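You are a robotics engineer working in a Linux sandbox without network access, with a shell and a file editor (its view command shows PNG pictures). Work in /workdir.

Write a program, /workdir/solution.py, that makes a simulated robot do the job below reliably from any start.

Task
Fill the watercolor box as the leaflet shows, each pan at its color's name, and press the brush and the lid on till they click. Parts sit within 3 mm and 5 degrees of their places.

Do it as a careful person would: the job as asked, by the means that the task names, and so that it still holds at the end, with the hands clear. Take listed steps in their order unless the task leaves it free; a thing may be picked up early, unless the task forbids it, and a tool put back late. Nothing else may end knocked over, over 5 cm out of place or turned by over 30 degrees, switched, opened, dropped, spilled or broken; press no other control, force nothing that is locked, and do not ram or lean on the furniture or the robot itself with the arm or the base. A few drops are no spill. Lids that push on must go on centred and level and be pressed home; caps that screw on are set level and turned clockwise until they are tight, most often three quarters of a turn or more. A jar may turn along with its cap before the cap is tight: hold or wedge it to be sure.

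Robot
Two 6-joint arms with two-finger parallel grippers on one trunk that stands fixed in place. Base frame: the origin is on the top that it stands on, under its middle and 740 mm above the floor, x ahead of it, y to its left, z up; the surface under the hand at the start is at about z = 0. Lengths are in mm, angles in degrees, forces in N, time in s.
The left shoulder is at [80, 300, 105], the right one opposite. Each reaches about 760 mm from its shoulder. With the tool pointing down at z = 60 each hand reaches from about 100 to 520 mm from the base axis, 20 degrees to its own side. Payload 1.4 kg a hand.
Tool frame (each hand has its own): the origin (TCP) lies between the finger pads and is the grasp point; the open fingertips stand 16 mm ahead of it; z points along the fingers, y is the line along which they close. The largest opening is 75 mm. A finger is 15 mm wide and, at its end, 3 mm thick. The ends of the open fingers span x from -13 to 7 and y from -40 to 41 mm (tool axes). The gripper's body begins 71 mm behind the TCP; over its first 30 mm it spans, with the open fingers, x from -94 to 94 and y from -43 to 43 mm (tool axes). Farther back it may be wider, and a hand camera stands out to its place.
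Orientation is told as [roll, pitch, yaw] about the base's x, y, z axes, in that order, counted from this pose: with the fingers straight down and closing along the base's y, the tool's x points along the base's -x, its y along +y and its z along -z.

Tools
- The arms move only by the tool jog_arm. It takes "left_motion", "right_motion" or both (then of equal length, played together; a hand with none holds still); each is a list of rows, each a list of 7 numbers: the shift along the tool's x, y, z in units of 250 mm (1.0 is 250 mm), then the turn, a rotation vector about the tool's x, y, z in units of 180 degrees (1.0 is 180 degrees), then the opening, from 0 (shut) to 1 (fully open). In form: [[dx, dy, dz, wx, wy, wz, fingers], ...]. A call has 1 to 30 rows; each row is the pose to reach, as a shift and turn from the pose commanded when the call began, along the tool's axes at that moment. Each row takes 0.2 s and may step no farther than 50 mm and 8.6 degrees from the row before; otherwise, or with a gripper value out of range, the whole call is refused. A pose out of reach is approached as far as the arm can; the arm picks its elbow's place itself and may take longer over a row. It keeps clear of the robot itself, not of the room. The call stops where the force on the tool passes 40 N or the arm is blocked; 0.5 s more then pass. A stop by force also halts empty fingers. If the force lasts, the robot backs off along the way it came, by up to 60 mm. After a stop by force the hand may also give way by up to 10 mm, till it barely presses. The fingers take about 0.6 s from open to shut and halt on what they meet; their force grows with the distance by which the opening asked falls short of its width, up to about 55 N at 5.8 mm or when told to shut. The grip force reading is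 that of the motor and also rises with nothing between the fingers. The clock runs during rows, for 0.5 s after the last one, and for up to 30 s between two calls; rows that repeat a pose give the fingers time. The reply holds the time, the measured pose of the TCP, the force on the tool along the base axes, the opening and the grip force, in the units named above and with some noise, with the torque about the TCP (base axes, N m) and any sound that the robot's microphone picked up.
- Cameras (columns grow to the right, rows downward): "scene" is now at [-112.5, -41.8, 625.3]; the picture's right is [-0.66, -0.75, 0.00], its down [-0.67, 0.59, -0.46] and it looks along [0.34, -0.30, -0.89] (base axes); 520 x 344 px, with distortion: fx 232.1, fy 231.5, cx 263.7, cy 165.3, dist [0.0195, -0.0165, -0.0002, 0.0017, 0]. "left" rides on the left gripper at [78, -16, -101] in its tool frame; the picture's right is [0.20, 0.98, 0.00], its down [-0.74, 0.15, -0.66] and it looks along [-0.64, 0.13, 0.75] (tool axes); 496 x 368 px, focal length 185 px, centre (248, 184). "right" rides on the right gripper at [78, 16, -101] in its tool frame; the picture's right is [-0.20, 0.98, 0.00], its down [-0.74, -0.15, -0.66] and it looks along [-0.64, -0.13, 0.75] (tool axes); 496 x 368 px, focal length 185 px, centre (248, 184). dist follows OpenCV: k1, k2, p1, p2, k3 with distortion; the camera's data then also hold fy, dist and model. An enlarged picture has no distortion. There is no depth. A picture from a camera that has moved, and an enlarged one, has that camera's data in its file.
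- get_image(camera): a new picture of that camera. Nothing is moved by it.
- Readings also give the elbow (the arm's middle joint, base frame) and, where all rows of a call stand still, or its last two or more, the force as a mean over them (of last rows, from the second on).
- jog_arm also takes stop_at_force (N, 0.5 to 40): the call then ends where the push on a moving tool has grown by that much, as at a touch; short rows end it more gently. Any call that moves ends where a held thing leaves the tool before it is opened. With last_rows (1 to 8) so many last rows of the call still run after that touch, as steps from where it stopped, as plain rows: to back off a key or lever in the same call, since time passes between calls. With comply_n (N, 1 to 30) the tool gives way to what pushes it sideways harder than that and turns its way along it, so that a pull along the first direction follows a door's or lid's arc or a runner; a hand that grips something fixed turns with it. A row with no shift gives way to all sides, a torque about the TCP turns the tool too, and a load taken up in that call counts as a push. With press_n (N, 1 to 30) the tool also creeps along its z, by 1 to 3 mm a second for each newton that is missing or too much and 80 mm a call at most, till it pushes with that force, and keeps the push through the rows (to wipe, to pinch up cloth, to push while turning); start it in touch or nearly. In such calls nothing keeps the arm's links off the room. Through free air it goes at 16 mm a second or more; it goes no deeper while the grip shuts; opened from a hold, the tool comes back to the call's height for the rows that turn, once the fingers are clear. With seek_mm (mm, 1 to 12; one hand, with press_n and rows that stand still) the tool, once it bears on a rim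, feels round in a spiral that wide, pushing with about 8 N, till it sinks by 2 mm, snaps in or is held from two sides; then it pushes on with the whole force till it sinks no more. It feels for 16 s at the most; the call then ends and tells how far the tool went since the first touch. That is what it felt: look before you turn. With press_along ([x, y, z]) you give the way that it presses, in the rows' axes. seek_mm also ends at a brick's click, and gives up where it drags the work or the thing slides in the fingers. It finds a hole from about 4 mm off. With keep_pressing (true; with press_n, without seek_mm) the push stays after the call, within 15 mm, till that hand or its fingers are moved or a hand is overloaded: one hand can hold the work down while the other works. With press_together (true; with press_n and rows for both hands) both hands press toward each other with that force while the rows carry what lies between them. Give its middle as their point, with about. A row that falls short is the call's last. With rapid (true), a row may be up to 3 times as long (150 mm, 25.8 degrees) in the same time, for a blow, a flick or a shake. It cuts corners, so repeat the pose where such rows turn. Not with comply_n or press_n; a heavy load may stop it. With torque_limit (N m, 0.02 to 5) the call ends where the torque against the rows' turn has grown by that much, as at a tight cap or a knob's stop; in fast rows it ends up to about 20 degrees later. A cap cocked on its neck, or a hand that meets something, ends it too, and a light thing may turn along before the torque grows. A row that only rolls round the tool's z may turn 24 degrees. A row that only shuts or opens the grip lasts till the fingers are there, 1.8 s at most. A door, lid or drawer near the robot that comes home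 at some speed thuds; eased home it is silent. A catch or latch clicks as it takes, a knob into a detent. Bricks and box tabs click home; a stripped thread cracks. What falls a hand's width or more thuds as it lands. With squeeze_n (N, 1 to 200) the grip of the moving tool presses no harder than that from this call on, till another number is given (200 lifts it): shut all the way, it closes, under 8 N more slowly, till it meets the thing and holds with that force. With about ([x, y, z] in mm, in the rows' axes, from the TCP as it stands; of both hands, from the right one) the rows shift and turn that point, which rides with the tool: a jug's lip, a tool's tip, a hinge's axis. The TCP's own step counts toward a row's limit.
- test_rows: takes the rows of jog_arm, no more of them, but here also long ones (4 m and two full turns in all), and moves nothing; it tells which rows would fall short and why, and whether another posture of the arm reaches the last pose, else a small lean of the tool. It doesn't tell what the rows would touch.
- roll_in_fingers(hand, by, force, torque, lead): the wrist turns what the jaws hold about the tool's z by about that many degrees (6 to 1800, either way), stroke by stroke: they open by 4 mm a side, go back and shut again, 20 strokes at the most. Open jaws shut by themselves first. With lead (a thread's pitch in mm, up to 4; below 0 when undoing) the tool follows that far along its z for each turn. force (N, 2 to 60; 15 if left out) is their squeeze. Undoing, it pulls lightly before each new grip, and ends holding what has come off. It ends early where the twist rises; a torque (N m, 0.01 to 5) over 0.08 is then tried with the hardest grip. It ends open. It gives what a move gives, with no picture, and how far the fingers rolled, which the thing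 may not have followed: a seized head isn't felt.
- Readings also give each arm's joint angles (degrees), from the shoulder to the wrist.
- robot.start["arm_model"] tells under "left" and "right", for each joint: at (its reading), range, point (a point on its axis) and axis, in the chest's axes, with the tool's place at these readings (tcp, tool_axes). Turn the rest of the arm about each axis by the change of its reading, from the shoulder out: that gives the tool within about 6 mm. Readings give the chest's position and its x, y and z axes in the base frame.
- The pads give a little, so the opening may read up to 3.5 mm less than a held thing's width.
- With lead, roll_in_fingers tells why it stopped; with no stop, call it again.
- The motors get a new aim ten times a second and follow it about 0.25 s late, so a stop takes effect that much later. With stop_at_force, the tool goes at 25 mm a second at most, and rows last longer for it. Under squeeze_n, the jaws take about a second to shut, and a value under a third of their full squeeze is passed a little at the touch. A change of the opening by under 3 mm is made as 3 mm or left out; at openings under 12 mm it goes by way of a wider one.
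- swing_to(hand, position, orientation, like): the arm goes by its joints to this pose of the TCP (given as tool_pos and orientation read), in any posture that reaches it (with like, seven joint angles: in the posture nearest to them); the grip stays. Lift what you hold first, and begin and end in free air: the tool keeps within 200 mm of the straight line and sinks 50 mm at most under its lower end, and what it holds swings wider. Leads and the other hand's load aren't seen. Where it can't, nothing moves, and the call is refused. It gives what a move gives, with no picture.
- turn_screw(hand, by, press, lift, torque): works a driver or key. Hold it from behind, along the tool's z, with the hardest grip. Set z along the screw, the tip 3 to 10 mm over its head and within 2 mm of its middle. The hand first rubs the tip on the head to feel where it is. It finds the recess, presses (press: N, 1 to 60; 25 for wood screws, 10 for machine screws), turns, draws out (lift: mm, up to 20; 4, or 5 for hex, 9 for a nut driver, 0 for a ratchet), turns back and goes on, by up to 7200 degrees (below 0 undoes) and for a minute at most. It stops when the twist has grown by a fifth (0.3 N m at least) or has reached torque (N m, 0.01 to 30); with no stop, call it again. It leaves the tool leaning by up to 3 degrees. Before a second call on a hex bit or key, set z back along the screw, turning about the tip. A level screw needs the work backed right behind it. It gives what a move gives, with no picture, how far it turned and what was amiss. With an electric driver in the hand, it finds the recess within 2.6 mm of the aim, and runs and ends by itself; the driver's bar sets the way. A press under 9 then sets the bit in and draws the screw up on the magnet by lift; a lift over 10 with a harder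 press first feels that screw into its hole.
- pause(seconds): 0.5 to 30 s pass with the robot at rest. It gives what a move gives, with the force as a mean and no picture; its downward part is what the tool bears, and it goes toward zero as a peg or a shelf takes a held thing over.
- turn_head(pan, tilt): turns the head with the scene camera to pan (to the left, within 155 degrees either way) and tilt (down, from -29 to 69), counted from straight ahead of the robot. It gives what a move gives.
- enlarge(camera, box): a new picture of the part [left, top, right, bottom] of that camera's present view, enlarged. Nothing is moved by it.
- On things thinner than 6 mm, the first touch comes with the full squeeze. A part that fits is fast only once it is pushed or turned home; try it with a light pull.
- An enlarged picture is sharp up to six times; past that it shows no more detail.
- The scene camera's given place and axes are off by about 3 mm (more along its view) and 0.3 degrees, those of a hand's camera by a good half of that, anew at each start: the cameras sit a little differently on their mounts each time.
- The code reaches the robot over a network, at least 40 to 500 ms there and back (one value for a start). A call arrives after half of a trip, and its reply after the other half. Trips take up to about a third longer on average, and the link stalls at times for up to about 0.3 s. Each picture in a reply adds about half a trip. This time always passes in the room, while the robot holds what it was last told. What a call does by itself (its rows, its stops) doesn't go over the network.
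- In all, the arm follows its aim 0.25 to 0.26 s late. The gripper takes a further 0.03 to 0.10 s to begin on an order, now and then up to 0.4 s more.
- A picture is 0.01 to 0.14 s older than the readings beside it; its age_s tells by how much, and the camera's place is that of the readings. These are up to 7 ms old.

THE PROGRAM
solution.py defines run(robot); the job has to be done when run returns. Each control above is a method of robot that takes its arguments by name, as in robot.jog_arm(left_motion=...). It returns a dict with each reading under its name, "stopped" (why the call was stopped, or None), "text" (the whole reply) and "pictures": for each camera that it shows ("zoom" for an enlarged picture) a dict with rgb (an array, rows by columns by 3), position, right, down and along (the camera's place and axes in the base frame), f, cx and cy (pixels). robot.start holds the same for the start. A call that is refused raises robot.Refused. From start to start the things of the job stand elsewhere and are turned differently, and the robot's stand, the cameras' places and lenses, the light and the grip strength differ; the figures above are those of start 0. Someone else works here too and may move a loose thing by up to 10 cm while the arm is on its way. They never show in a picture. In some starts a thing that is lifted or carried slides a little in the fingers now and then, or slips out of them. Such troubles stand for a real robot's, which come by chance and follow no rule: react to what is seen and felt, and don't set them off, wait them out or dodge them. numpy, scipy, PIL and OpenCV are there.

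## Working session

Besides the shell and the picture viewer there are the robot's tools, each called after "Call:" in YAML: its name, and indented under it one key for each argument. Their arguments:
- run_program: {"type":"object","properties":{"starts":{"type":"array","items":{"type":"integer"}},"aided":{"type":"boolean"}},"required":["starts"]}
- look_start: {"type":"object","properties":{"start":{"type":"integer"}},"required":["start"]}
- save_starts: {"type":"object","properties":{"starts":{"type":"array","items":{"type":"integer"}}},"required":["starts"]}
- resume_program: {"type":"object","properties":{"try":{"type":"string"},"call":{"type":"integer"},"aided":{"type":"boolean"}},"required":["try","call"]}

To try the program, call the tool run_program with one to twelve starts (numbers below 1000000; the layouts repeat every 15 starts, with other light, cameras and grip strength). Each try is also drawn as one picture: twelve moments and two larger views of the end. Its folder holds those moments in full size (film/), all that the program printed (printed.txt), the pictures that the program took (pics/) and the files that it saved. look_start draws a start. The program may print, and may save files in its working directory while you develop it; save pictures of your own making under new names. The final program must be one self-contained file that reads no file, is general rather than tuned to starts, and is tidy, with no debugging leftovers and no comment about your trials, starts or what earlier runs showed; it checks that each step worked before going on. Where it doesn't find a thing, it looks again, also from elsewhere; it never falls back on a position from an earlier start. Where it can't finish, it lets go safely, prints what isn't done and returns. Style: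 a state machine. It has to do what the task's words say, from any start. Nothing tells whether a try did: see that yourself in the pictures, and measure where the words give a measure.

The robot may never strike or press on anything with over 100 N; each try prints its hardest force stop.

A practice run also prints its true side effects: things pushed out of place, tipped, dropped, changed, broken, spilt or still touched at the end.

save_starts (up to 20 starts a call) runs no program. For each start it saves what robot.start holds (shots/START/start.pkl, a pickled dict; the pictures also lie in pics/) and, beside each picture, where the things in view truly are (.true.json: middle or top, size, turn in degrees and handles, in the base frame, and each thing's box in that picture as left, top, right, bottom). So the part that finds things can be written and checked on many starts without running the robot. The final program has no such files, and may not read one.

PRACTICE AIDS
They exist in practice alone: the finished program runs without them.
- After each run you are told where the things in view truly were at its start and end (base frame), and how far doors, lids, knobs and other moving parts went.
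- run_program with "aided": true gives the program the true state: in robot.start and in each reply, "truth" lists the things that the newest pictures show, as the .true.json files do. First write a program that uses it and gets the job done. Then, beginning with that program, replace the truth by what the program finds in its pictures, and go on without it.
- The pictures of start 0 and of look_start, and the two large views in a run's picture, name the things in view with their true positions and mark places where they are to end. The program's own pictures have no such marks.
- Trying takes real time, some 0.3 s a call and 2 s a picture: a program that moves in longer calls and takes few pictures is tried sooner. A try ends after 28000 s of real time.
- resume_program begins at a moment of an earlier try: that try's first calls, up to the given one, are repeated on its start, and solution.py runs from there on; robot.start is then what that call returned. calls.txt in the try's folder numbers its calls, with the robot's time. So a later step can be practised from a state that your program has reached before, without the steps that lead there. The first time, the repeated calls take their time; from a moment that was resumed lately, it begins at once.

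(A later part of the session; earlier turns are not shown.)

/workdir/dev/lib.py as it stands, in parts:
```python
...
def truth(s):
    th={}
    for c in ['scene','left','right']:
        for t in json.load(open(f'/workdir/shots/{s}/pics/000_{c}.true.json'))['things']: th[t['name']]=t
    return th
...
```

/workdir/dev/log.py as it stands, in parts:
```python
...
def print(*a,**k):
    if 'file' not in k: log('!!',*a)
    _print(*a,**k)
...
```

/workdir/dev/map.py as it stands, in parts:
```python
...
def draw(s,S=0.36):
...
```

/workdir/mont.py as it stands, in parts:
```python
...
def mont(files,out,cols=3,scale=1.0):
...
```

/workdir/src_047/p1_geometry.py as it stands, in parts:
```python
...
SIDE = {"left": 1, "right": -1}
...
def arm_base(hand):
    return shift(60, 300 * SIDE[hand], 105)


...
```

```bash
cd /workdir; cat src/p4_outlines.py src/p4b_finding.py
```

```text
# ---------------------------------------------------------------------------------------------
# Outlines: points on the edges of a thing, and how to fit them to a picture
# ---------------------------------------------------------------------------------------------

# The columns of an outline. Seen along ALONG, the brighter side of an edge is its left one. An
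# edge shows from where FACING points and BEHIND does not; either may be nil. With a RADIUS, the
# point lies on the axis of a round part whose contour runs that far to its left.
POINT, ALONG, FACING, BEHIND, RADIUS = slice(0, 3), slice(3, 6), slice(6, 9), slice(9, 12), 12


def line(start, end, step, facing=(0, 0, 0), behind=(0, 0, 0), radius=(0, 0)):
    start, end = np.array(start, float), np.array(end, float)
    length = np.linalg.norm(end - start)
    count = max(1, round(length / step))
    shares = (np.arange(count)[:, None] + 0.5) / count
    return np.hstack([start + (end - start) * shares,
                      np.tile(np.r_[(end - start) / length, facing, behind], (count, 1)),
                      radius[0] + (radius[1] - radius[0]) * shares])


def loop(size, at, step, bright="inside", shows="all"):
    """A level rectangle, or a circle if size is a number; shows: "all", "near" or "far"."""
    if np.ndim(size):
        corners = np.array([(1, 1), (-1, 1), (-1, -1), (1, -1)]) * size / 2
    else:
        angles = np.linspace(0, 2 * np.pi, round(np.pi * size / step), endpoint=False)
        corners = np.c_[np.cos(angles), np.sin(angles)] * size / 2 / np.cos(angles[1] / 2)
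    corners = np.c_[corners, np.zeros(len(corners))] + at
    sides = []
    for start, end in zip(corners, np.roll(corners, -1, 0)):
        outward = np.cross(end - start, (0, 0, 1)) / np.linalg.norm(end - start)
        ends = (start, end) if bright == "inside" else (end, start)
        sides.append(line(*ends, step, outward * {"all": 0, "near": 1, "far": -1}[shows]))
    return np.vstack(sides)


def contour(start, end, radius, step, bright="inside"):
    """The two sides of a round part, with its radii at both ends."""
    radius = np.array(radius) * (-1 if bright == "inside" else 1)
    return np.vstack([line(start, end, step, radius=radius),
                      line(end, start, step, radius=radius[::-1])])


def silhouette(corners, step):
    """The edges that part a dark convex body from what is behind it."""
    hull, edges = ConvexHull(corners), []
    for face, plane, neighbours in zip(hull.simplices, hull.equations, hull.neighbors):
        for i, neighbour in enumerate(neighbours):
            inside, start, end = hull.points[np.roll(face, -i)]
            normal, beyond = plane[:3], hull.equations[neighbour, :3]
            if np.cross(end - start, inside - start) @ normal > 0:
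                start, end = end, start
            if normal @ beyond < 0.99:
                edges.append(line(start, end, step, normal, beyond))
    return np.vstack(edges)


def moved(outline, pose):
    outline = outline.copy()
    outline[:, :RADIUS] = (outline[:, :RADIUS].reshape(-1, 4, 3) @ pose[:3, :3].T).reshape(-1, 12)
    outline[:, POINT] += pose[:3, 3]
    return outline


def tray_outline(parts=()):
    """The tray with its labels and pockets, and with the pans that are in it."""
    edges = [loop((262, 142), (0, 0, 7.3), 4.5, "outside", "far"),
             loop((262, 142), (0, 0, 2.3), 4.5, "outside", "near")]
    for side in (1, -1):
        edges.append(loop((145.3, 12.35), (LABELS_MIDDLE[0], side * 58.18, DECK), 3.6))
        edges += [loop((22.8, 2.53), (x, BAR_ROWS[side], DECK), 4.6, "outside")
                  for x in PAN_COLUMNS]
    for part in parts or job_parts():
        at = part.seat[:2, 3]
        if part.kind in POCKETS and not part.done:
            edges += [loop(POCKETS[part.kind], (*at, DECK), 4.5, "outside"),
                      loop(POCKETS[part.kind], (*at, FLOOR), 6, shows="far")]
        elif part.kind == "pan":
            edges += [loop((24.3, 36.3), (*at, FLOOR + 14), 7, shows="far"),
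                      loop((20.8, 32.8), (*at, FLOOR + 14), 7, "outside")]
    return np.vstack(edges)


def finger_outline(width):
    """The fingertips in the tool's frame, as the hand's camera sees them."""
    edges = []
    for side in (1, -1):
        corners = np.array([(-19.1, 0, -0.7), (-5, 0, 15.3), (5.7, 0, 15.3), (5.7, 2.6, 15.3),
                            (6, 5.5, -1.7)])[::side]
        corners[:, 1] = side * (corners[:, 1] + width / 2)
        edges += [line(start, end, 1.3) for start, end in zip(corners, corners[1:])]
    return np.vstack(edges)


def pan_outline(step):
    return np.vstack([loop((24.15, 36.15), (0, 0, 14), step, shows="far"),
                      loop((21, 33), (0, 0, 14.2), step, "outside"),
                      loop((24.15, 36.15), (0, 0, 12.85), step, shows="near"),
                      loop((24, 36), (0, 0, 6.2), step, "outside", "near")])


def brush_outline():
    """The red handle and the brown bristles, which point along x."""
    edges = [contour((0, 0, start), (0, 0, end), radii, 3.5) for start, end, *radii in (
        (-74, -66, 3.25, 4.15), (-66, -56, 4.15, 4.6), (-56, 36, 4.6, 4.55), (58, 65, 3.8, 3.6))]
    edges += [contour((0, 0, 66), (0, 0, 73), (3.25, 1.7), 1.2),
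              loop(9.4, (0, 0, 36.4), 0.6, "outside", "near"),
              loop(7.8, (0, 0, 57.1), 0.6, shows="near")]
    angles = np.radians(np.arange(0, 360, 8))
    butt = silhouette([(radius * np.cos(angle), radius * np.sin(angle), z)
                       for z, radius in ((-75, 3.2), (-66, 4.2)) for angle in angles], 9)
    butt[:, ALONG] *= -1
    return moved(np.vstack(edges + [butt[butt[:, 2] < -74.9]]), turn(Y, 90))


def handle_outline(step):
    profile = ((35.9, LID_TOP - 0.8), (34.3, 56.5), (32.2, 60))
    return silhouette([(end * x, side * 6.8, z) for x, z in profile
                       for end in (1, -1) for side in (1, -1)], step)


OUTLINES = {
    "tray": tray_outline(),
    "pan": pan_outline(1.5),
    "vial": np.vstack([loop(17, (0, 0, 30), 1.3, "outside"),
                       loop(17, (0, 0, 22), 1.3, "outside", "near"),
                       loop(20, (0, 0, 1.5), 1.5, shows="near"),
                       contour((0, 0, 2), (0, 0, 19), (10, 10), 1.5),
                       contour((0, 0, 23), (0, 0, 29), (8.5, 8.5), 1.5, "outside")]),
    "cup": np.vstack([loop(38, (0, 0, 28), 2), loop(32.9, (0, 0, 28), 2),
                      loop(38, (0, 0, 1.2), 2, shows="near"),
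                      contour((0, 0, 3), (0, 0, 26), (19, 19), 2)]),
    "dish": np.vstack([loop((44, 44), (0, 0, 18), 2), loop(35.9, (0, 0, 18), 2.5),
                       loop((44, 44), (0, 0, 2.1), 2, shows="near")]),
    "brush": brush_outline(),
    "lid": handle_outline(2),
    "leaflet": moved(loop((LEAFLET_WIDTH, LEAFLET_HEIGHT), (0, LEAFLET_HEIGHT / 2, 0), 6),
                     LEAFLET_SHEET),
}
LAYERS = {"tray": "white", "pan": "white", "vial": "amber", "cup": "colour", "dish": "colour",
          "brush": "red", "lid": "white"}


def edge_points(outline, eye):
    """Where an outline's points lie as seen from the eye, and which of them face it."""
    rays = outline[:, POINT] - eye[..., None, :]
    rays = rays / np.linalg.norm(rays, axis=-1, keepdims=True)
    points = outline[:, POINT] + np.zeros_like(rays)
    if outline[:, RADIUS].any():
        left = np.cross(outline[:, ALONG], rays)
        left /= np.linalg.norm(left, axis=-1, keepdims=True) + 1e-9
        points = points + left * outline[:, RADIUS, None]
    facing, behind = (-(rays * outline[:, side]).sum(-1) for side in (FACING, BEHIND))
    shown = np.where(outline[:, BEHIND].any(1), (facing > 0) & (behind <= 0), facing > 0.12)
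    return points, shown | ~outline[:, FACING].any(1)


def hidden(eye, points, balls, blocks):
    """Which points lie behind one of the balls (middles, radii) or blocks."""
    rays = points - eye
    covered = np.zeros(len(points), bool)
    if balls is not None:
        middles, radii = balls[0] - eye, balls[1]
        lengths = np.linalg.norm(rays, axis=1, keepdims=True)
        depths = rays / lengths @ middles.T
        covered = (((middles ** 2).sum(1) - depths ** 2 < radii ** 2)
                   & (depths > 0) & (depths < lengths + radii)).any(1)
    for pose, half, _ in blocks:
        start, steps = carry(inverse(pose), eye), rays @ pose[:3, :3] + 1e-9
        walls = np.stack([(-half - 1 - start) / steps, (half + 1 - start) / steps])
        enter, leave = walls.min(0).max(1), walls.max(0).min(1)
        covered |= (enter < leave) & (enter < 1) & (leave > 0)
    return covered


def edge_offsets(view, layer, pixels, across, reach):
    """How far across (in pixels) the nearest rise of the layer lies, and how strong it is."""
    blur = max(0.7, round(reach / 3) / 2)
    spacing = max(0.5, blur / 1.5)
    steps = np.arange(-np.ceil(reach / spacing) - 2, np.ceil(reach / spacing) + 3) * spacing
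    along = np.c_[-across[:, 1], across[:, 0]]
    lines = pixels[:, None] + across[:, None] * steps[:, None]
    profile = sum(sample(view.layer(layer, blur), lines + along[:, None] * aside)
                  for aside in (-1.2, 0, 1.2)) / 3
    rises = rise(layer, profile[:, 2:] - profile[:, :-2])
    before, here, after = rises[:, :-2], rises[:, 1:-1], rises[:, 2:]
    peaks = np.where((here > before) & (here >= after) & (here > 0.1), here, 0)
    best = np.arange(len(pixels)), (peaks * np.exp(-(steps[2:-2] / reach) ** 2)).argmax(1)
    bend = np.minimum(before[best] - 2 * here[best] + after[best], -1e-6)
    offsets = steps[2:-2][best[1]] + spacing * (before[best] - after[best]) / bend / 2
    return np.where(peaks[best] > 0, offsets, 0), np.minimum(peaks[best], 1)


@dataclass
class Fit:
    pose: np.ndarray
    share: float  # of the edges in sight, how many were found in their place
    sight: float  # of the edges that face the camera, how many were in sight
    spread: np.ndarray  # the pose's standard deviations

    @property
    def merit(self):
        return self.share * self.sight


def best_of(fits):
    return max(fits, key=lambda fit: fit.share)


def fit_outline(view, outline, guess, spread, reach, cover=(None, ()), layer="white"):
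    """The pose near the guess at which the outline lies on the picture's edges.

    spread is the doubt in the guess, in the thing's own axes; reach is how far off, in mm, its
    edges may show; cover holds the balls and blocks that may stand in the way.
    """
    # Besides the pose, it is unknown how much thicker than it is a blurred red thing shows.
    pose, prior = guess, np.diag(np.r_[spread, 0.25 if layer == "red" else 0.01] ** -2)
    eye = view.camera[:3, 3]
    for i, span in enumerate(np.geomspace(max(reach, 0.7), 0.7, 3 + int(reach ** 0.6))):
        points, shown = edge_points(outline, carry(inverse(pose), eye))
        if i % 3 == 0:
            free = ~hidden(eye, carry(pose, points), *cover)
        local = inverse(view.camera) @ pose
        seen = carry(local, points)
        use = shown & free & view.holds(view.pixels(seen), 3) & (seen[:, 2] > 30)
        if not use.any():
            return Fit(guess, 0.0, 0.0, np.array(spread, float))
        seen, pixels = seen[use], view.pixels(seen[use])
        along = view.pixels(seen + outline[use, ALONG] @ local[:3, :3].T * 0.1) - pixels
        across = np.c_[along[:, 1], -along[:, 0]] / np.hypot(*along.T)[:, None]
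        scales = view.focal / seen[:, 2]
        window = max(span * np.median(scales), 1.5)
        # Amber tells the glass from its label, but shows the cap less well than all colours do.
        fine = "colour" if layer == "amber" and span < 1.2 else layer
        offsets, strengths = edge_offsets(view, fine, pixels, across, window)
        offsets, windows = offsets / scales, window / scales
        slopes = np.c_[across, -(across * seen[:, :2]).sum(1) / seen[:, 2]] @ local[:3, :3]
        slopes = np.c_[slopes, np.radians(np.cross(points[use], slopes)), np.ones(len(slopes))]
        motion, so_far = np.zeros(7), np.r_[motion_of(inverse(guess) @ pose), 0]
        for tightness in (1, 0.6, 0.4, 0.3, 0.3):
            misses = (offsets - slopes @ motion) / (tightness * windows)
            weights = strengths / (1 + misses ** 2) ** 2 / (0.4 * windows) ** 2
            knowledge = slopes.T @ (slopes * weights[:, None]) + prior
            motion = np.linalg.solve(knowledge, slopes.T @ (weights * offsets) - prior @ so_far)
        pose = pose @ nudge(motion[:6])
    found = (abs(offsets - slopes @ motion) < np.maximum(0.7 / scales, 0.35)) & (strengths > 0.15)
    spread = np.sqrt(np.diag(inverse(knowledge)))[:6]
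    return Fit(pose, found.mean(), len(found) / shown.sum(), spread)


def outline_contrast(view, outline, poses, blur, layer="white"):
    """For each of these poses of a thing, how well its edges show in the picture."""
    contrasts, image = [], view.layer(layer, blur)
    for part in np.array_split(poses, 1 + len(poses) * len(outline) // 100000):
        local = inverse(view.camera) @ part
        eyes = -(local[:, None, :3, 3] @ local[:, :3, :3])[:, 0]
        points, shown = edge_points(outline, eyes)
        pixels = view.pixels(carry(local, points))
        along = view.pixels(carry(local, points + outline[:, ALONG])) - pixels
        across = along[..., ::-1] * (1, -1) / (np.linalg.norm(along, axis=-1)[..., None] + 1e-9)
        rises = rise(layer, sample(image, pixels + 1.2 * blur * across)
                     - sample(image, pixels - 1.2 * blur * across))
        rises = np.tanh(rises) * shown * view.holds(pixels)
        contrasts.append(rises.sum(1) / shown.sum(1))
    return np.concatenate(contrasts)
# ---------------------------------------------------------------------------------------------
# Finding things on the table
# ---------------------------------------------------------------------------------------------

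def features(view, table):
    """Maps from 0 to 1 of what a picture shows; table is the colour of the bare top."""
    white, shades = view.layer("white", 0.6), view.layer("colour", 0.6) / np.sqrt(table + 5)
    least, most = shades.min(2), shades.max(2)
    square = np.ones((5, 5), np.uint8)
    edges = cv2.morphologyEx(white, cv2.MORPH_GRADIENT, square[2:, 2:])
    maps = {
        "line": cv2.morphologyEx(white, cv2.MORPH_TOPHAT, square),
        "edge": edges / 0.8,
        "light": (least - 1.03) / 0.12,
        "dark": (0.93 - most) / 0.12,
        "red": (shades[..., 0] - shades[..., 1] - 0.04) / 0.12,
        "vivid": (most - least - 0.15) / 0.1,
        "bare": np.min([(0.1 - most + least) / 0.04, (0.25 - abs(least - 0.97)) / 0.08,
                        (0.8 - edges) / 0.4], 0),
    }
    return {name: np.clip(image, 0, 1, out=image) for name, image in maps.items()}


def ring(size, step):
    return loop(size, (0, 0, 0), step)[:, :2]


def patch(size, at, step):
    return grid(*[np.arange(step - s, s, 2 * step) / 2 for s in size]) + at


@dataclass
class Pattern:
    """How a kind of thing looks from above."""
    kind: str
    step: float
    yaws: range
    count: int  # how many of the likeliest places to look into
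    share: float  # of its edges, how many have to show there
    marks: list  # features, each with the height and the points at which it shows


PATTERNS = [
    Pattern("tray", 5, range(0, 360, 5), 3, 0.6, [
        ("dark", DECK, patch((250, 20), (0, 0), 5)),
        ("dark", DECK, np.vstack([patch((90, 10), (80, y), 5) for y in (58, -58)])),
        ("not dark", DECK, patch((140, 10), (-44, 58), 5)),
        ("not dark", DECK, patch((140, 10), (-44, -58), 5)), ("bare", 7, ring((295, 175), 5))]),
    Pattern("pan", 1.5, range(0, 180, 10), 16, 0.48, [
        ("line", 14, side) for side in np.split(ring((22.5, 34.5), 1.15), [20, 50, 70])] + [
        ("not line", 14, patch((12, 24), (0, 0), 1.5))]),
    Pattern("pan", 2.5, range(0, 180, 12), 12, 0.45, [
        ("vivid", 14, patch((17.5, 30), (0, 0), 2.5)), ("not vivid", 14, ring((30, 42), 2.5))]),
    Pattern("vial", 2, range(1), 6, 0.55, [
        ("dark", 30, ring(11, 2)), ("red", 18, ring(18, 2)), ("bare", 15, ring(56, 2))]),
    Pattern("dish", 2, range(0, 90, 10), 4, 0.7, [
        ("light", 18, side) for side in np.split(ring((40, 40), 2), 4)] + [
        ("bare", 9, ring((70, 70), 3))]),
    Pattern("brush", 2.5, range(0, 180, 4), 4, 0.55, [
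        ("red", BRUSH_AXIS, patch((50, 5), (x, 0), 2.5)) for x in (-27, 27)] + [
        ("not red", BRUSH_AXIS, patch((100, 5), (0, y), 2.5)) for y in (12, -12)]),
    Pattern("cup", 1.5, range(1), 14, 0.4, [
        ("edge", 28, arc) for arc in np.array_split(ring(35, 1.5), 4)] + [
        ("bare", 14, ring(76, 3))]),
    Pattern("lid", 3, range(0, 180, 6), 5, 0.65, [
        ("dark", 50, patch((30, 9), (x, 0), 3)) for x in (-17, 17)] + [
        ("bare", 50, side) for side in np.split(ring((104, 60), 4), [26, 41, 67])]),
]


def likely_poses(view, maps, free, pattern, area):
    """The level poses in an area (two corners) at which the picture looks most like a pattern."""
    plans = []
    xs, ys = (np.arange(low, high, pattern.step) for low, high in np.transpose(area))
    for name, z, _ in pattern.marks:
        pixels = view.show(np.stack(np.meshgrid(xs, ys, z, indexing="ij"), -1)[:, :, 0])
        values, negated = sample(maps[name.split()[-1]], pixels), name.startswith("not")
        unseen = np.float32(0.6 if negated or name == "bare" else 0.1)
        plans.append(np.where(sample(free, pixels) * view.holds(pixels),
                              1 - values if negated else values, unseen))
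    best, yaws = np.zeros((2, len(xs), len(ys)), np.float32)
    for yaw in pattern.yaws:
        scores = 1.0
        for plan, (_, _, points) in zip(plans, pattern.marks):
            cells = np.round(points @ turn(Z, yaw)[:2, :2].T / pattern.step).astype(int)
            half = abs(cells).max(0)
            kernel = np.zeros(2 * half + 1, np.float32)
            np.add.at(kernel, tuple((cells + half).T), 1 / len(cells))
            scores = scores * cv2.filter2D(plan, -1, kernel)
        yaws[scores > best] = yaw
        best = np.maximum(best, scores)
    poses, near = [], int(22 / pattern.step)
    while len(poses) < pattern.count and best.max() > 0.1:
        i, j = np.unravel_index(best.argmax(), best.shape)
        poses.append(flat(xs[i], ys[j], yaws[i, j]))
        best[max(i - near, 0):i + near, max(j - near, 0):j + near] = 0
    if pattern.kind == "brush":  # only its red part was looked for, which lies off its middle
        return [pose @ flat(x, 0, yaw, BRUSH_AXIS) for pose in poses
                for x, yaw in ((19, 0), (-19, 180))]
    return poses


def settle(view, kind, pose, reach, twist, spread, cover, outline=None):
    """Fit a thing that lies within reach (mm) and twist (degrees) of the pose."""
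    outline, layer = OUTLINES[kind] if outline is None else outline, LAYERS[kind]
    scale = view.focal / np.linalg.norm((view.camera - pose)[:3, 3])
    step = max(reach / 9, 1.0, 1.3 / scale)
    turns = int(np.radians(twist) * abs(outline[:, :2]).max() / step / 1.5 + 0.7)
    shifts = np.linspace(-reach, reach, 2 * int(reach / step) + 1)
    yaws = np.linspace(-twist, twist, 2 * turns + 1) * (turns > 0)
    poses = pose @ flat(*grid(shifts, shifts, yaws).T)
    contrasts = outline_contrast(view, outline[::1 + len(outline) // 120], poses,
                                 float(np.clip(round(step * scale / 1.5), 1, 4)), layer)
    fits = []
    for _ in range(1 + int(reach / 10)):
        best = poses[contrasts.argmax()]
        contrasts[np.hypot(*(poses - best)[:, :2, 3].T) < 2.5 * step] = -1
        fits.append(fit_outline(view, outline, best, spread, 1.5 * step, cover, layer))
    fit = best_of(fits)
    if kind == "brush":  # the wrong way round, it has no brown bristles beyond a bare ferrule
        points = carry(fit.pose, grid((47, 63), (0,), (3,)))
        ferrule, bristles = sample(view.layer("red"), view.show(points))
        fit.share *= 1.0 if bristles > ferrule + 0.5 else 0.7
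    return fit


def hunt(view, outline, guess, spread, cover):
    """Fit the tray where it may lie some centimetres and degrees off the guess."""
    chance, best = np.random.default_rng(0), Fit(guess, 0.0, 0.0, None)
    for scale, blur in ((1, 4), (1, 3), (0.5, 3), (0.3, 2)):
        poses = best.pose @ nudge(chance.normal(size=(750, 6)) * scale * spread)
        contrasts = outline_contrast(view, outline[::1 + len(outline) // 120], poses, blur)
        fits = [fit_outline(view, outline, pose, 1.5 * spread, 8, cover)
                for pose in poses[np.argsort(-contrasts)[:3]]]
        best = best_of([best] + [fit for fit in fits if all(
            abs(motion_of(inverse(guess) @ fit.pose) / spread)[2:5] < 4)])
        if best.share > 0.7:
            break
    return best


def rummage(view, kind, guess, cover, taken):
    """Fit a part that lies in any way near a guess, but not at the points that are taken."""
    outline, layer, chance = OUTLINES[kind], LAYERS[kind], np.random.default_rng(0)
    scale, middle = view.focal / np.linalg.norm((view.camera - guess)[:3, 3]), BLOCKS[kind][0][0]
    poses = (guess @ middle)[None]
    for count, spread, blur in ((40000, (20, 20, 8, 40, 40, 60), 1.2),
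                                (200, (4, 4, 4, 14, 14, 10), 1), (100, (2, 2, 4, 8, 8, 6), 0.6)):
        motions = chance.normal(size=(count, 6)) * spread * chance.uniform(0.1, 1, (count, 1))
        poses = (poses[:, None] @ nudge(motions)).reshape(-1, 4, 4)
        poses = poses[cdist(poses[:, :3, 3], taken).min(1) > 15]
        contrasts = outline_contrast(view, outline[::1 + len(outline) // 60],
                                     poses @ inverse(middle), blur * scale, layer)
        poses = poses[np.argsort(-contrasts)[:60]]
    return max((fit_outline(view, outline, pose @ inverse(middle), (3, 3, 3, 8, 8, 8), 2, cover,
                            layer) for pose in poses[:30:3]), key=lambda fit: fit.merit)


# The red, green and blue light that each paint gives back, counted in that of the bare top.
PAINTS = {
    "yellow": (3.41, 2.47, 0.09), "orange": (3.25, 0.87, 0.11), "red": (2.53, 0.07, 0.10),
    "pink": (3.15, 0.38, 1.14), "purple": (0.72, 0.20, 1.53), "blue": (0.11, 0.44, 2.13),
    "teal": (0.07, 1.52, 1.50), "green": (0.16, 1.41, 0.26), "brown": (0.73, 0.32, 0.17),
    "black": (0.11, 0.10, 0.11),
}


def paint_of(view, pose, table):
    """The name of the paint in the pan at this pose, or None if it is like none of them."""
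    pixels = view.show(carry(pose, grid(np.linspace(-7, 7, 5), np.linspace(-12, 12, 7), (14,))))
    gains, glares = grid(np.linspace(0.75, 1.27, 5), (0, 0.04, 0.1, 0.17, 0.25, 0.35)).T[..., None]
    lights = np.array(list(PAINTS.values()))[:, None] * gains + glares
    misses = np.minimum(table * lights ** (1 / 2.2), 254) - np.median(sample(view.rgb, pixels), 0)
    misses = np.linalg.norm(misses, axis=-1).min(1) / table.mean()
    return list(PAINTS)[misses.argmin()] if misses.min() < 0.25 else None


def find_leaflet(view, free, cover):
    """The fit of the leaflet's sheet: bright paper with darker things around it."""
    paper = features(view, ground_colour(view, (300, 0), 240, free))["light"]
    face, inner, outer = (
        carry(LEAFLET_SHEET @ shift(0, LEAFLET_HEIGHT / 2), np.pad(points, ((0, 0), (0, 1))))
        for points in (patch((400, 280), (0, 0), 45), ring((385, 265), 30), ring((455, 335), 30)))

    def score(poses):
        total = 0
        for points, weight, level in ((face, 1, 0.5), (inner, 1.5, 0.5), (outer, -1, 0.25)):
            pixels = view.show(carry(poses, points))
            seen = sample(free, pixels) * view.holds(pixels)
            total = total + weight * (seen * (sample(paper, pixels) - level)).mean(1)
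        return total

    def fit(pose):
        return fit_outline(view, OUTLINES["leaflet"], pose, (20, 20, 3, 2, 2, 5), 22, cover)

    def worth(found):
        return found.share * found.merit + score(found.pose[None])[0] / 3

    poses = flat(*grid(np.arange(200, 901, 25), np.arange(-700, 701, 25), np.arange(0, 360, 8)).T)
    poses = poses[(poses[:, :3, 1] * poses[:, :3, 3]).sum(1) > -60]  # those that face the robot
    scores = np.concatenate([score(part) for part in np.array_split(poses, 30)])
    best = max(map(fit, poses[np.argsort(-scores)[:30]]), key=worth)
    for motion in np.random.default_rng(0).normal(size=(60, 6)) * (15, 15, 8, 4, 3, 3):
        if best.share < 0.9:  # it may stand askew
            best = max(best, fit(best.pose @ nudge(motion)), key=worth)
    return best
```

```bash
sleep 420; cd /workdir/dev; cat t10a.txt t10b.txt | cut -c1-330
```

```text
3 L3 OK [ 228. -208.] 95 [ 258. -522.] ora:r6 pin:r5 yel:r2 red:r11S red:r1 pur:r6 tea:r1 bro:r5 blu:r5 gre:r1 bla:r5 via:r1 dis:l6 cup:l1 bru:r4 lid:r0 23s
4 L4 OK [527.  -8.] 139 [782.  52.] ora:r19 pin:r16S pin:r12 pur:r18 tea:r31 bro:r24 gre:l34 bla:l16 tra:r47S yel:r20 red:r15S red:r11 via:l5 dis:l1 cup:l4 tra:r29S blu:r13 bru:l7 drag5 drag2 lid:l10 88s
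5 L5 OK [228.  17.] 31 [ 282. -265.] ora:l4 pin:l1 yel:l1 red:l1 pur:l29S pur:l2 tea:l1 bro:l1 blu:l1 gre:l1 bla:l2 via:l1 dis:l1 cup:l0 bru:l2 lid:r4 15s
6 L6 OK [ 504. -179.] -145 [ 792. -187.] tra:r35S ora:r1 pin:r2 yel:r3 red:r1 pur:r2 tea:r2 bro:r1 blu:r3 gre:r1 bla:r2 via:r1 dis:r2 cup:r2 tra:r25S bru:r2 drag4 drag1 lid:r5 34s
7 L7 OK [520.   1.] -48 [773. 144.] tra:r40S ora:r1 pin:r1 yel:r6 red:r2 pur:r2 tea:r2 bro:r2 blu:r10 gre:r4 bla:r2 via:r2 dis:l8S dis:r4 cup:l9S cup:r5 tra:r24S bru:l7 drag4 drag2 drag1 lid:r7 87s
8 L8 OK [263.  20.] 69 [ 257. -278.] ora:l17S ora:l1 pin:l1 yel:l3 red:l1 pur:l2 tea:l2 bro:l3 blu:l4 gre:l1 bla:l2 via:l2 dis:l1 cup:l0 bru:l1 lid:r4 17s
9 L9 OK [ 226. -152.] 102 [ 332. -518.] ora:r9 pin:r4 yel:r2 red:l14 pur:l4 tea:r4 bro:r3 blu:r1 gre:r1 bla:r3 via:r1 dis:l4 cup:l0 bru:r4 lid:r1 16s
10 L10 OK [ 486. -118.] 68 [781.   8.] tra:r36S ora:r1 pin:r4 yel:r1 red:r1 pur:r9 tea:r1 bro:r1 blu:r2 gre:r1 bla:r2 via:r2 dis:r4 cup:r0 tra:r28S bru:r1 drag5 drag1 lid:r6 35s
11 L11 OK [ 235. -119.] 93 [ 166. -489.] ora:r6 pin:r5 yel:r2 red:l10 pur:r17S pur:r2 tea:r2 bro:r2 blu:r2 gre:r2 bla:l13 via:r7 dis:l4 cup:l3 bru:r4 lid:r0 18s
12 L12 FAIL [('orange', [134.0, 356.0]), ('lid', [228.0, -241.0])] [229.  54.] -83 [ 228. -241.] pin:l4 yel:l1 red:l1 pur:l2 tea:l1 bro:l62TS bro:l1 blu:l2 gre:l1 bla:l2 via:l3 dis:l1 cup:l0 bru:l9 33s
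13 L13 OK [265.  -8.] -67 [ 378. -354.] ora:l12S ora:l1 pin:l1 yel:l1 red:l1 pur:l2 tea:l1 bro:l1 blu:l1 gre:l1 bla:l4 via:l5 dis:l5 cup:l4 bru:l2 lid:r4 19s
14 L14 OK [ 323. -207.] -98 [ 345. -471.] ora:r4 pin:r5 yel:r3 red:r7 pur:r5 tea:r1 bro:r1 blu:r3 gre:r1 bla:r7 via:r1 dis:r5 cup:r0 bru:r1 lid:r0 17s
30 L0 OK [ 259. -180.] 97 [ 173. -570.] ora:r4 pin:r5 yel:r2 red:r2 pur:r5 tea:r1 bro:r1 blu:r2 gre:r1 bla:r2 via:r1 dis:l5 cup:r3 bru:r1 lid:r0 16s
31 L1 FAIL [('vial', [535.0, 281.0]), ('lid', [723.0, 303.0])] [552.  71.] 10 [723. 303.] tra:r52S ora:r17 pin:r27 yel:r12 red:r21 tea:r10 bro:r18 blu:r6 gre:r13 tra:r31S pur:r2 bla:r4 dis:r2 cup:r2 bru:l4 37s
32 L2 OK [ 438. -100.] -130 [ 745. -137.] ora:r15 pin:r3 yel:r14 red:r11 pur:r8S pur:r2 tea:r10 bro:r2 tra:r29S blu:l6 gre:l3 bla:r5 via:r3 dis:r8 cup:r1 tra:r24S bru:l7 drag4 drag1 drag1 lid:r9 66s
33 L3 FAIL [('pink', [131.0, 274.0]), ('lid', [319.0, -382.0])] [268. -49.] -92 [ 319. -382.] ora:l4 yel:l1 red:l1 pur:l3 tea:l1 bro:l2 blu:l2 gre:l1 bla:l4 via:r4 dis:l8 cup:r5 bru:r1 17s
34 L4 OK [473.  25.] 20 [766.  32.] tra:l41S ora:l1 pin:l2 yel:l1 red:l4 pur:l4 tea:l3 bro:l7 blu:l2 gre:l3 tra:l26S bla:l3 via:l1 dis:l4 cup:l3 bru:l3 drag5 drag1 lid:r10 30s
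35 L5 OK [205. -79.] 26 [ 272. -406.] ora:l6 pin:l1 yel:l1 red:l1 pur:l9 tea:l3 bro:l4 blu:l3 gre:l2 bla:l3 via:l1 dis:l2 cup:l0 bru:l4 lid:r3 14s
36 L6 OK [ 503. -129.] -68 [ 763. -102.] tra:r39S ora:r2 pin:r5 yel:r2 red:r2 pur:r2 tea:r2 bro:r1 blu:r12T gre:r1 bla:r2 via:r2 dis:r1 cup:r3 tra:r24S bru:l4 drag2 drag1 lid:r7 39s
37 L7 OK [ 531. -160.] -13 [800.  18.] tra:r35S ora:r1 pin:r2 yel:r4 red:r1 pur:r9 tea:r1 bro:r1 blu:r4 gre:r2 bla:r2 via:r1 dis:l8S dis:r4 cup:r6 tra:r25S bru:r3 drag15 drag2 lid:r8 40s
38 L8 OK [ 308. -219.] -87 [ 292. -538.] ora:r4 pin:r4 yel:r2 red:r5 pur:r2 tea:r1 bro:r1 blu:r4 gre:r1 bla:r2 via:r1 dis:r1 cup:r6 bru:r1 lid:r0 15s
39 L9 OK [185. -73.] -76 [ 268. -453.] ora:l4 pin:l1 yel:l1 red:l3 pur:l11S pur:l3 tea:l1 bro:l12 blu:l1 gre:l1 bla:l2 via:r4 dis:l8S dis:r4 cup:r0 bru:r1 lid:r0 24s
40 L10 OK [458. -11.] -135 [749. 132.] tra:r33S ora:r2 pin:r2 yel:r5 red:r8 pur:r6S pur:r2 tea:l7 bro:r4 blu:r6 gre:r1 bla:l11 via:r9 dis:l10 cup:r3 tra:r24S bru:l5 drag3 drag2 lid:r10 45s
41 L11 OK [276. -45.] -100 [ 261. -376.] ora:l6 pin:l2 yel:l1 red:l1 pur:l12S pur:l4 tea:l1 bro:l1 blu:l3 gre:l1 bla:l10 via:r4 dis:l7 cup:r3 bru:r1 lid:r1 19s
42 L12 OK [283. -96.] -105 [ 309. -427.] ora:r4 pin:l7 yel:l1 red:l3 pur:r13 tea:r2 bro:r2 blu:l5 gre:l1 bla:l4 via:r4 dis:l14 cup:r3 bru:r1 lid:r0 15s
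43 L13 OK [ 216. -374.] 78 [ 269. -697.] ora:r4 pin:r3 yel:r3 red:r3 pur:r2 tea:r1 bro:r1 blu:r3 gre:r1 bla:r2 via:r6 dis:r4 cup:r0 bru:r1 lid:r3 18s
44 L14 OK [ 260. -267.] -91 [ 276. -544.] ora:r4 pin:r2 yel:r2 red:r12T pur:r2 tea:r1 bro:r1 blu:r3 gre:r1 bla:r2 via:r1 dis:r2 cup:r0 bru:r1 lid:r0 18s
```

```bash
cd /workdir/dev; cat feas.py | head -50; cat map.py; cat t10a.txt t10b.txt | cut -c1-330 | tail -n +13 | grep -v "^3[0-9]\|^4[0-4]"
```

```text
from lib import *
LF=pickle.load(open('leaflets.pkl','rb'))
def layout(s):
    th=truth(s); parts=job_parts()
    for p in parts:
        p.pose=tpose(th,p.name)
    by={p.name:p for p in parts}
    if s==5: by['purple'].pose=flat(109,385,20)
    if s==10: by['brush'].pose=flat(495,129,5,17)
    L=LF[s]; L=L[0] if isinstance(L,tuple) else L
    if np.shape(L)!=(4,4): L=flat(*L[:3])
    return parts,tpose(th,'tray'),L,fake_arms(s)
def room_of(arm,arms,parts,tray,L,skip=None):
    B=blocks_of('tray',tray)+blocks_of('leaflet',L)
    for p in parts:
        if p.pose is not None and p is not skip: B+=blocks_of(p.kind,p.pose)
    o=[a for a in arms.values() if a is not arm][0].balls()
    return Room(arm,B,(np.vstack([o[0],POLE_BALLS[:,:3]]),np.r_[o[1],POLE_BALLS[:,3]]))
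if __name__=='__main__':
  for s in range(15):
    parts,tray,L,arms=layout(s); out=[]
    for a in arms.values():
        t0=time.time(); r=room_of(a,arms,parts,tray,L); b=hand_balls(a.hand,75)
        w=r.route(PARKED,b,30); out.append(f'{r.left_at([a.joints,PARKED],b).round()} {None if w is None else len(w)} {time.time()-t0:.1f}s'); a.joints=PARKED
    t0=time.time()
    for p in parts:
        if p.pose is None: out.append(p.name+'?'); continue
        c={}
        for a in arms.values():
            r=room_of(a,arms,parts,tray,L,p); A=grip_costs(r,p.kind,p.pose,12,1).min(1); B=grip_costs(r,p.kind,tray@p.seat,4,.3).min(1); G=np.array([g.cost for g in grips(p.kind)])
            c[a.hand[0]]=((A+B+G).min(),(A+G).min(),(B+G).min())
        h=min(c,key=lambda h:c[h][0])
        out.append(f'{p.name[:3]}:{h}{c[h][0]:.0f}' if np.isfinite(c[h][0]) else f'{p.name[:3]}:X'+str({h:np.round(v[1:]).tolist() for h,v in c.items()}))
        p.pose=tray@p.seat
    print(s,*out,f'{time.time()-t0:.0f}s')
from lib import *
LF=pickle.load(open('leaflets.pkl','rb'))
def draw(s,S=0.36):
    W,H=int(1750*S),int(1050*S); im=np.full((H,W,3),235,np.uint8)
    P=lambda p:np.c_[(875-np.asarray(p)[:,1])*S,(950-np.asarray(p)[:,0])*S].astype(np.int32)
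    th=truth(s)
    for h in SIDE:
        b=arm_base(h)[:3,3]
        for r in (0,500,690,776): cv2.circle(im,tuple(int(v) for v in P([b])[0]),int(max(r,50)*S),(190,190,190),1)
    for n,t in th.items():
        p=flat(*t['centre'][:2],t['yaw']); sx,sy=np.array(t['size'][:2])/2
        cv2.polylines(im,[P(carry(p,[(sx,sy,0),(-sx,sy,0),(-sx,-sy,0),(sx,-sy,0)]))],True,(255,0,0) if 'lid' in n else (0,0,200) if 'brush' in n else (0,0,0),1)
        if 'tray' in n or 'brush' in n: cv2.circle(im,tuple(int(v) for v in P(carry(p,[(sx,0,0)]))[0]),3,(0,0,200),-1)
        if 'tray' not in n and 'lid' not in n and 'brush' not in n: cv2.putText(im,(n.split()[0][:2] if 'pan' in n else n.split()[-1][:1].upper()),tuple(int(v)+5 for v in P([t['centre']])[0]),0,0.3,(0,100,0))
    L=LF[s]; L=L[0] if isinstance(L,tuple) else L
    if np.shape(L)!=(4,4): L=flat(*L[:3])
    cv2.polylines(im,[P(carry(L,[(210,0,0),(-210,0,0),(-210,190,0),(210,190,0)]))],True,(0,160,160),1)
    cv2.putText(im,str(s),(10,25),0,0.8,(0,0,0),2)
    return im
if __name__=='__main__':
    mont([draw(s) for s in (1,2,4,6,7,10)],'/workdir/pics/m.png',3,1)
15 L0 OK [286. -29.] -88 [ 202. -427.] ora:l13S ora:l1 pin:l1 yel:l2 red:l1 pur:l10S pur:l3 tea:l1 bro:l1 blu:l1 gre:l1 bla:l2 via:l3 dis:l4 cup:r4 bru:r1 lid:r1 30s
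45 L0 OK [ 314. -116.] 91 [ 230. -501.] ora:r6 pin:l9 yel:r7 red:r4 pur:r16S pur:r2 tea:r3 bro:r1 blu:r3 gre:r1 bla:r4 via:r1 dis:l5 cup:r3 bru:r1 lid:r0 25s
```

```bash
cd /workdir/dev; cat > m2.py <<'E'
from map import *
mont([draw(s,0.27) for s in range(15)],'/workdir/pics/m.png',4,1)
rows=[]
for s in range(15):
    for n,t in truth(s).items():
        c=np.array(t['centre'][:2]); d=min(np.linalg.norm(c-arm_base(h)[:2,3]) for h in SIDE)
        if d<170 or np.linalg.norm(c)<130: rows.append((round(d),round(np.linalg.norm(c)),s,n,c.tolist(),t['yaw']))
for r in sorted(rows): print(r)
E
python3 m2.py
```

```text
(92, 308, 0, 'amber vial', [147.0, -271.0], 74.0)
(93, 277, 8, 'square mixing dish', [133.0, -243.0], -96.0)
(101, 258, 5, 'brown paint pan', [127.0, 225.0], -71.0)
(125, 317, 7, 'purple paint pan', [179.0, -262.0], -75.0)
(126, 240, 1, 'black paint pan', [135.0, 199.0], -26.0)
(129, 326, 10, 'orange paint pan', [185.0, -268.0], 166.0)
(136, 183, 9, 'brown paint pan', [79.0, -165.0], -25.0)
(148, 161, 10, 'purple paint pan', [53.0, -152.0], -33.0)
(153, 207, 14, 'steel water cup', [128.0, -163.0], -53.0)
(153, 304, 10, 'square mixing dish', [197.0, 232.0], 154.0)
(155, 190, 8, 'brown paint pan', [112.0, -154.0], 110.0)
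(158, 168, 11, 'brown paint pan', [87.0, -144.0], 121.0)
(161, 278, 0, 'green paint pan', [189.0, -204.0], 171.0)
(161, 320, 9, 'watercolor tray', [210.0, -241.0], -88.0)
(166, 289, 2, 'amber vial', [199.0, 209.0], -163.0)
(169, 409, 13, 'watercolor tray', [223.0, -343.0], 99.0)
(187, 120, 3, 'brown paint pan', [38.0, -114.0], 83.0)
(207, 103, 9, 'steel water cup', [43.0, -94.0], 170.0)
(212, 127, 2, 'purple paint pan', [89.0, -90.0], -86.0)
(250, 106, 3, 'amber vial', [92.0, -52.0], -75.0)
(256, 115, 4, 'square mixing dish', [105.0, -48.0], 77.0)
(258, 99, 12, 'orange paint pan', [89.0, 44.0], 13.0)
(259, 92, 11, 'orange paint pan', [82.0, -42.0], 38.0)
(262, 117, 0, 'purple paint pan', [109.0, 43.0], 160.0)
(274, 83, 10, 'pink paint pan', [79.0, -27.0], -107.0)
(277, 112, 0, 'orange paint pan', [109.0, -27.0], -58.0)
(278, 95, 6, 'pink paint pan', [92.0, 24.0], 81.0)
(283, 105, 7, 'pink paint pan', [103.0, -20.0], -11.0)
(293, 98, 1, 'red paint pan', [98.0, 9.0], 53.0)
(299, 123, 2, 'red paint pan', [123.0, -8.0], -13.0)
(299, 123, 13, 'orange paint pan', [123.0, 8.0], 72.0)
```

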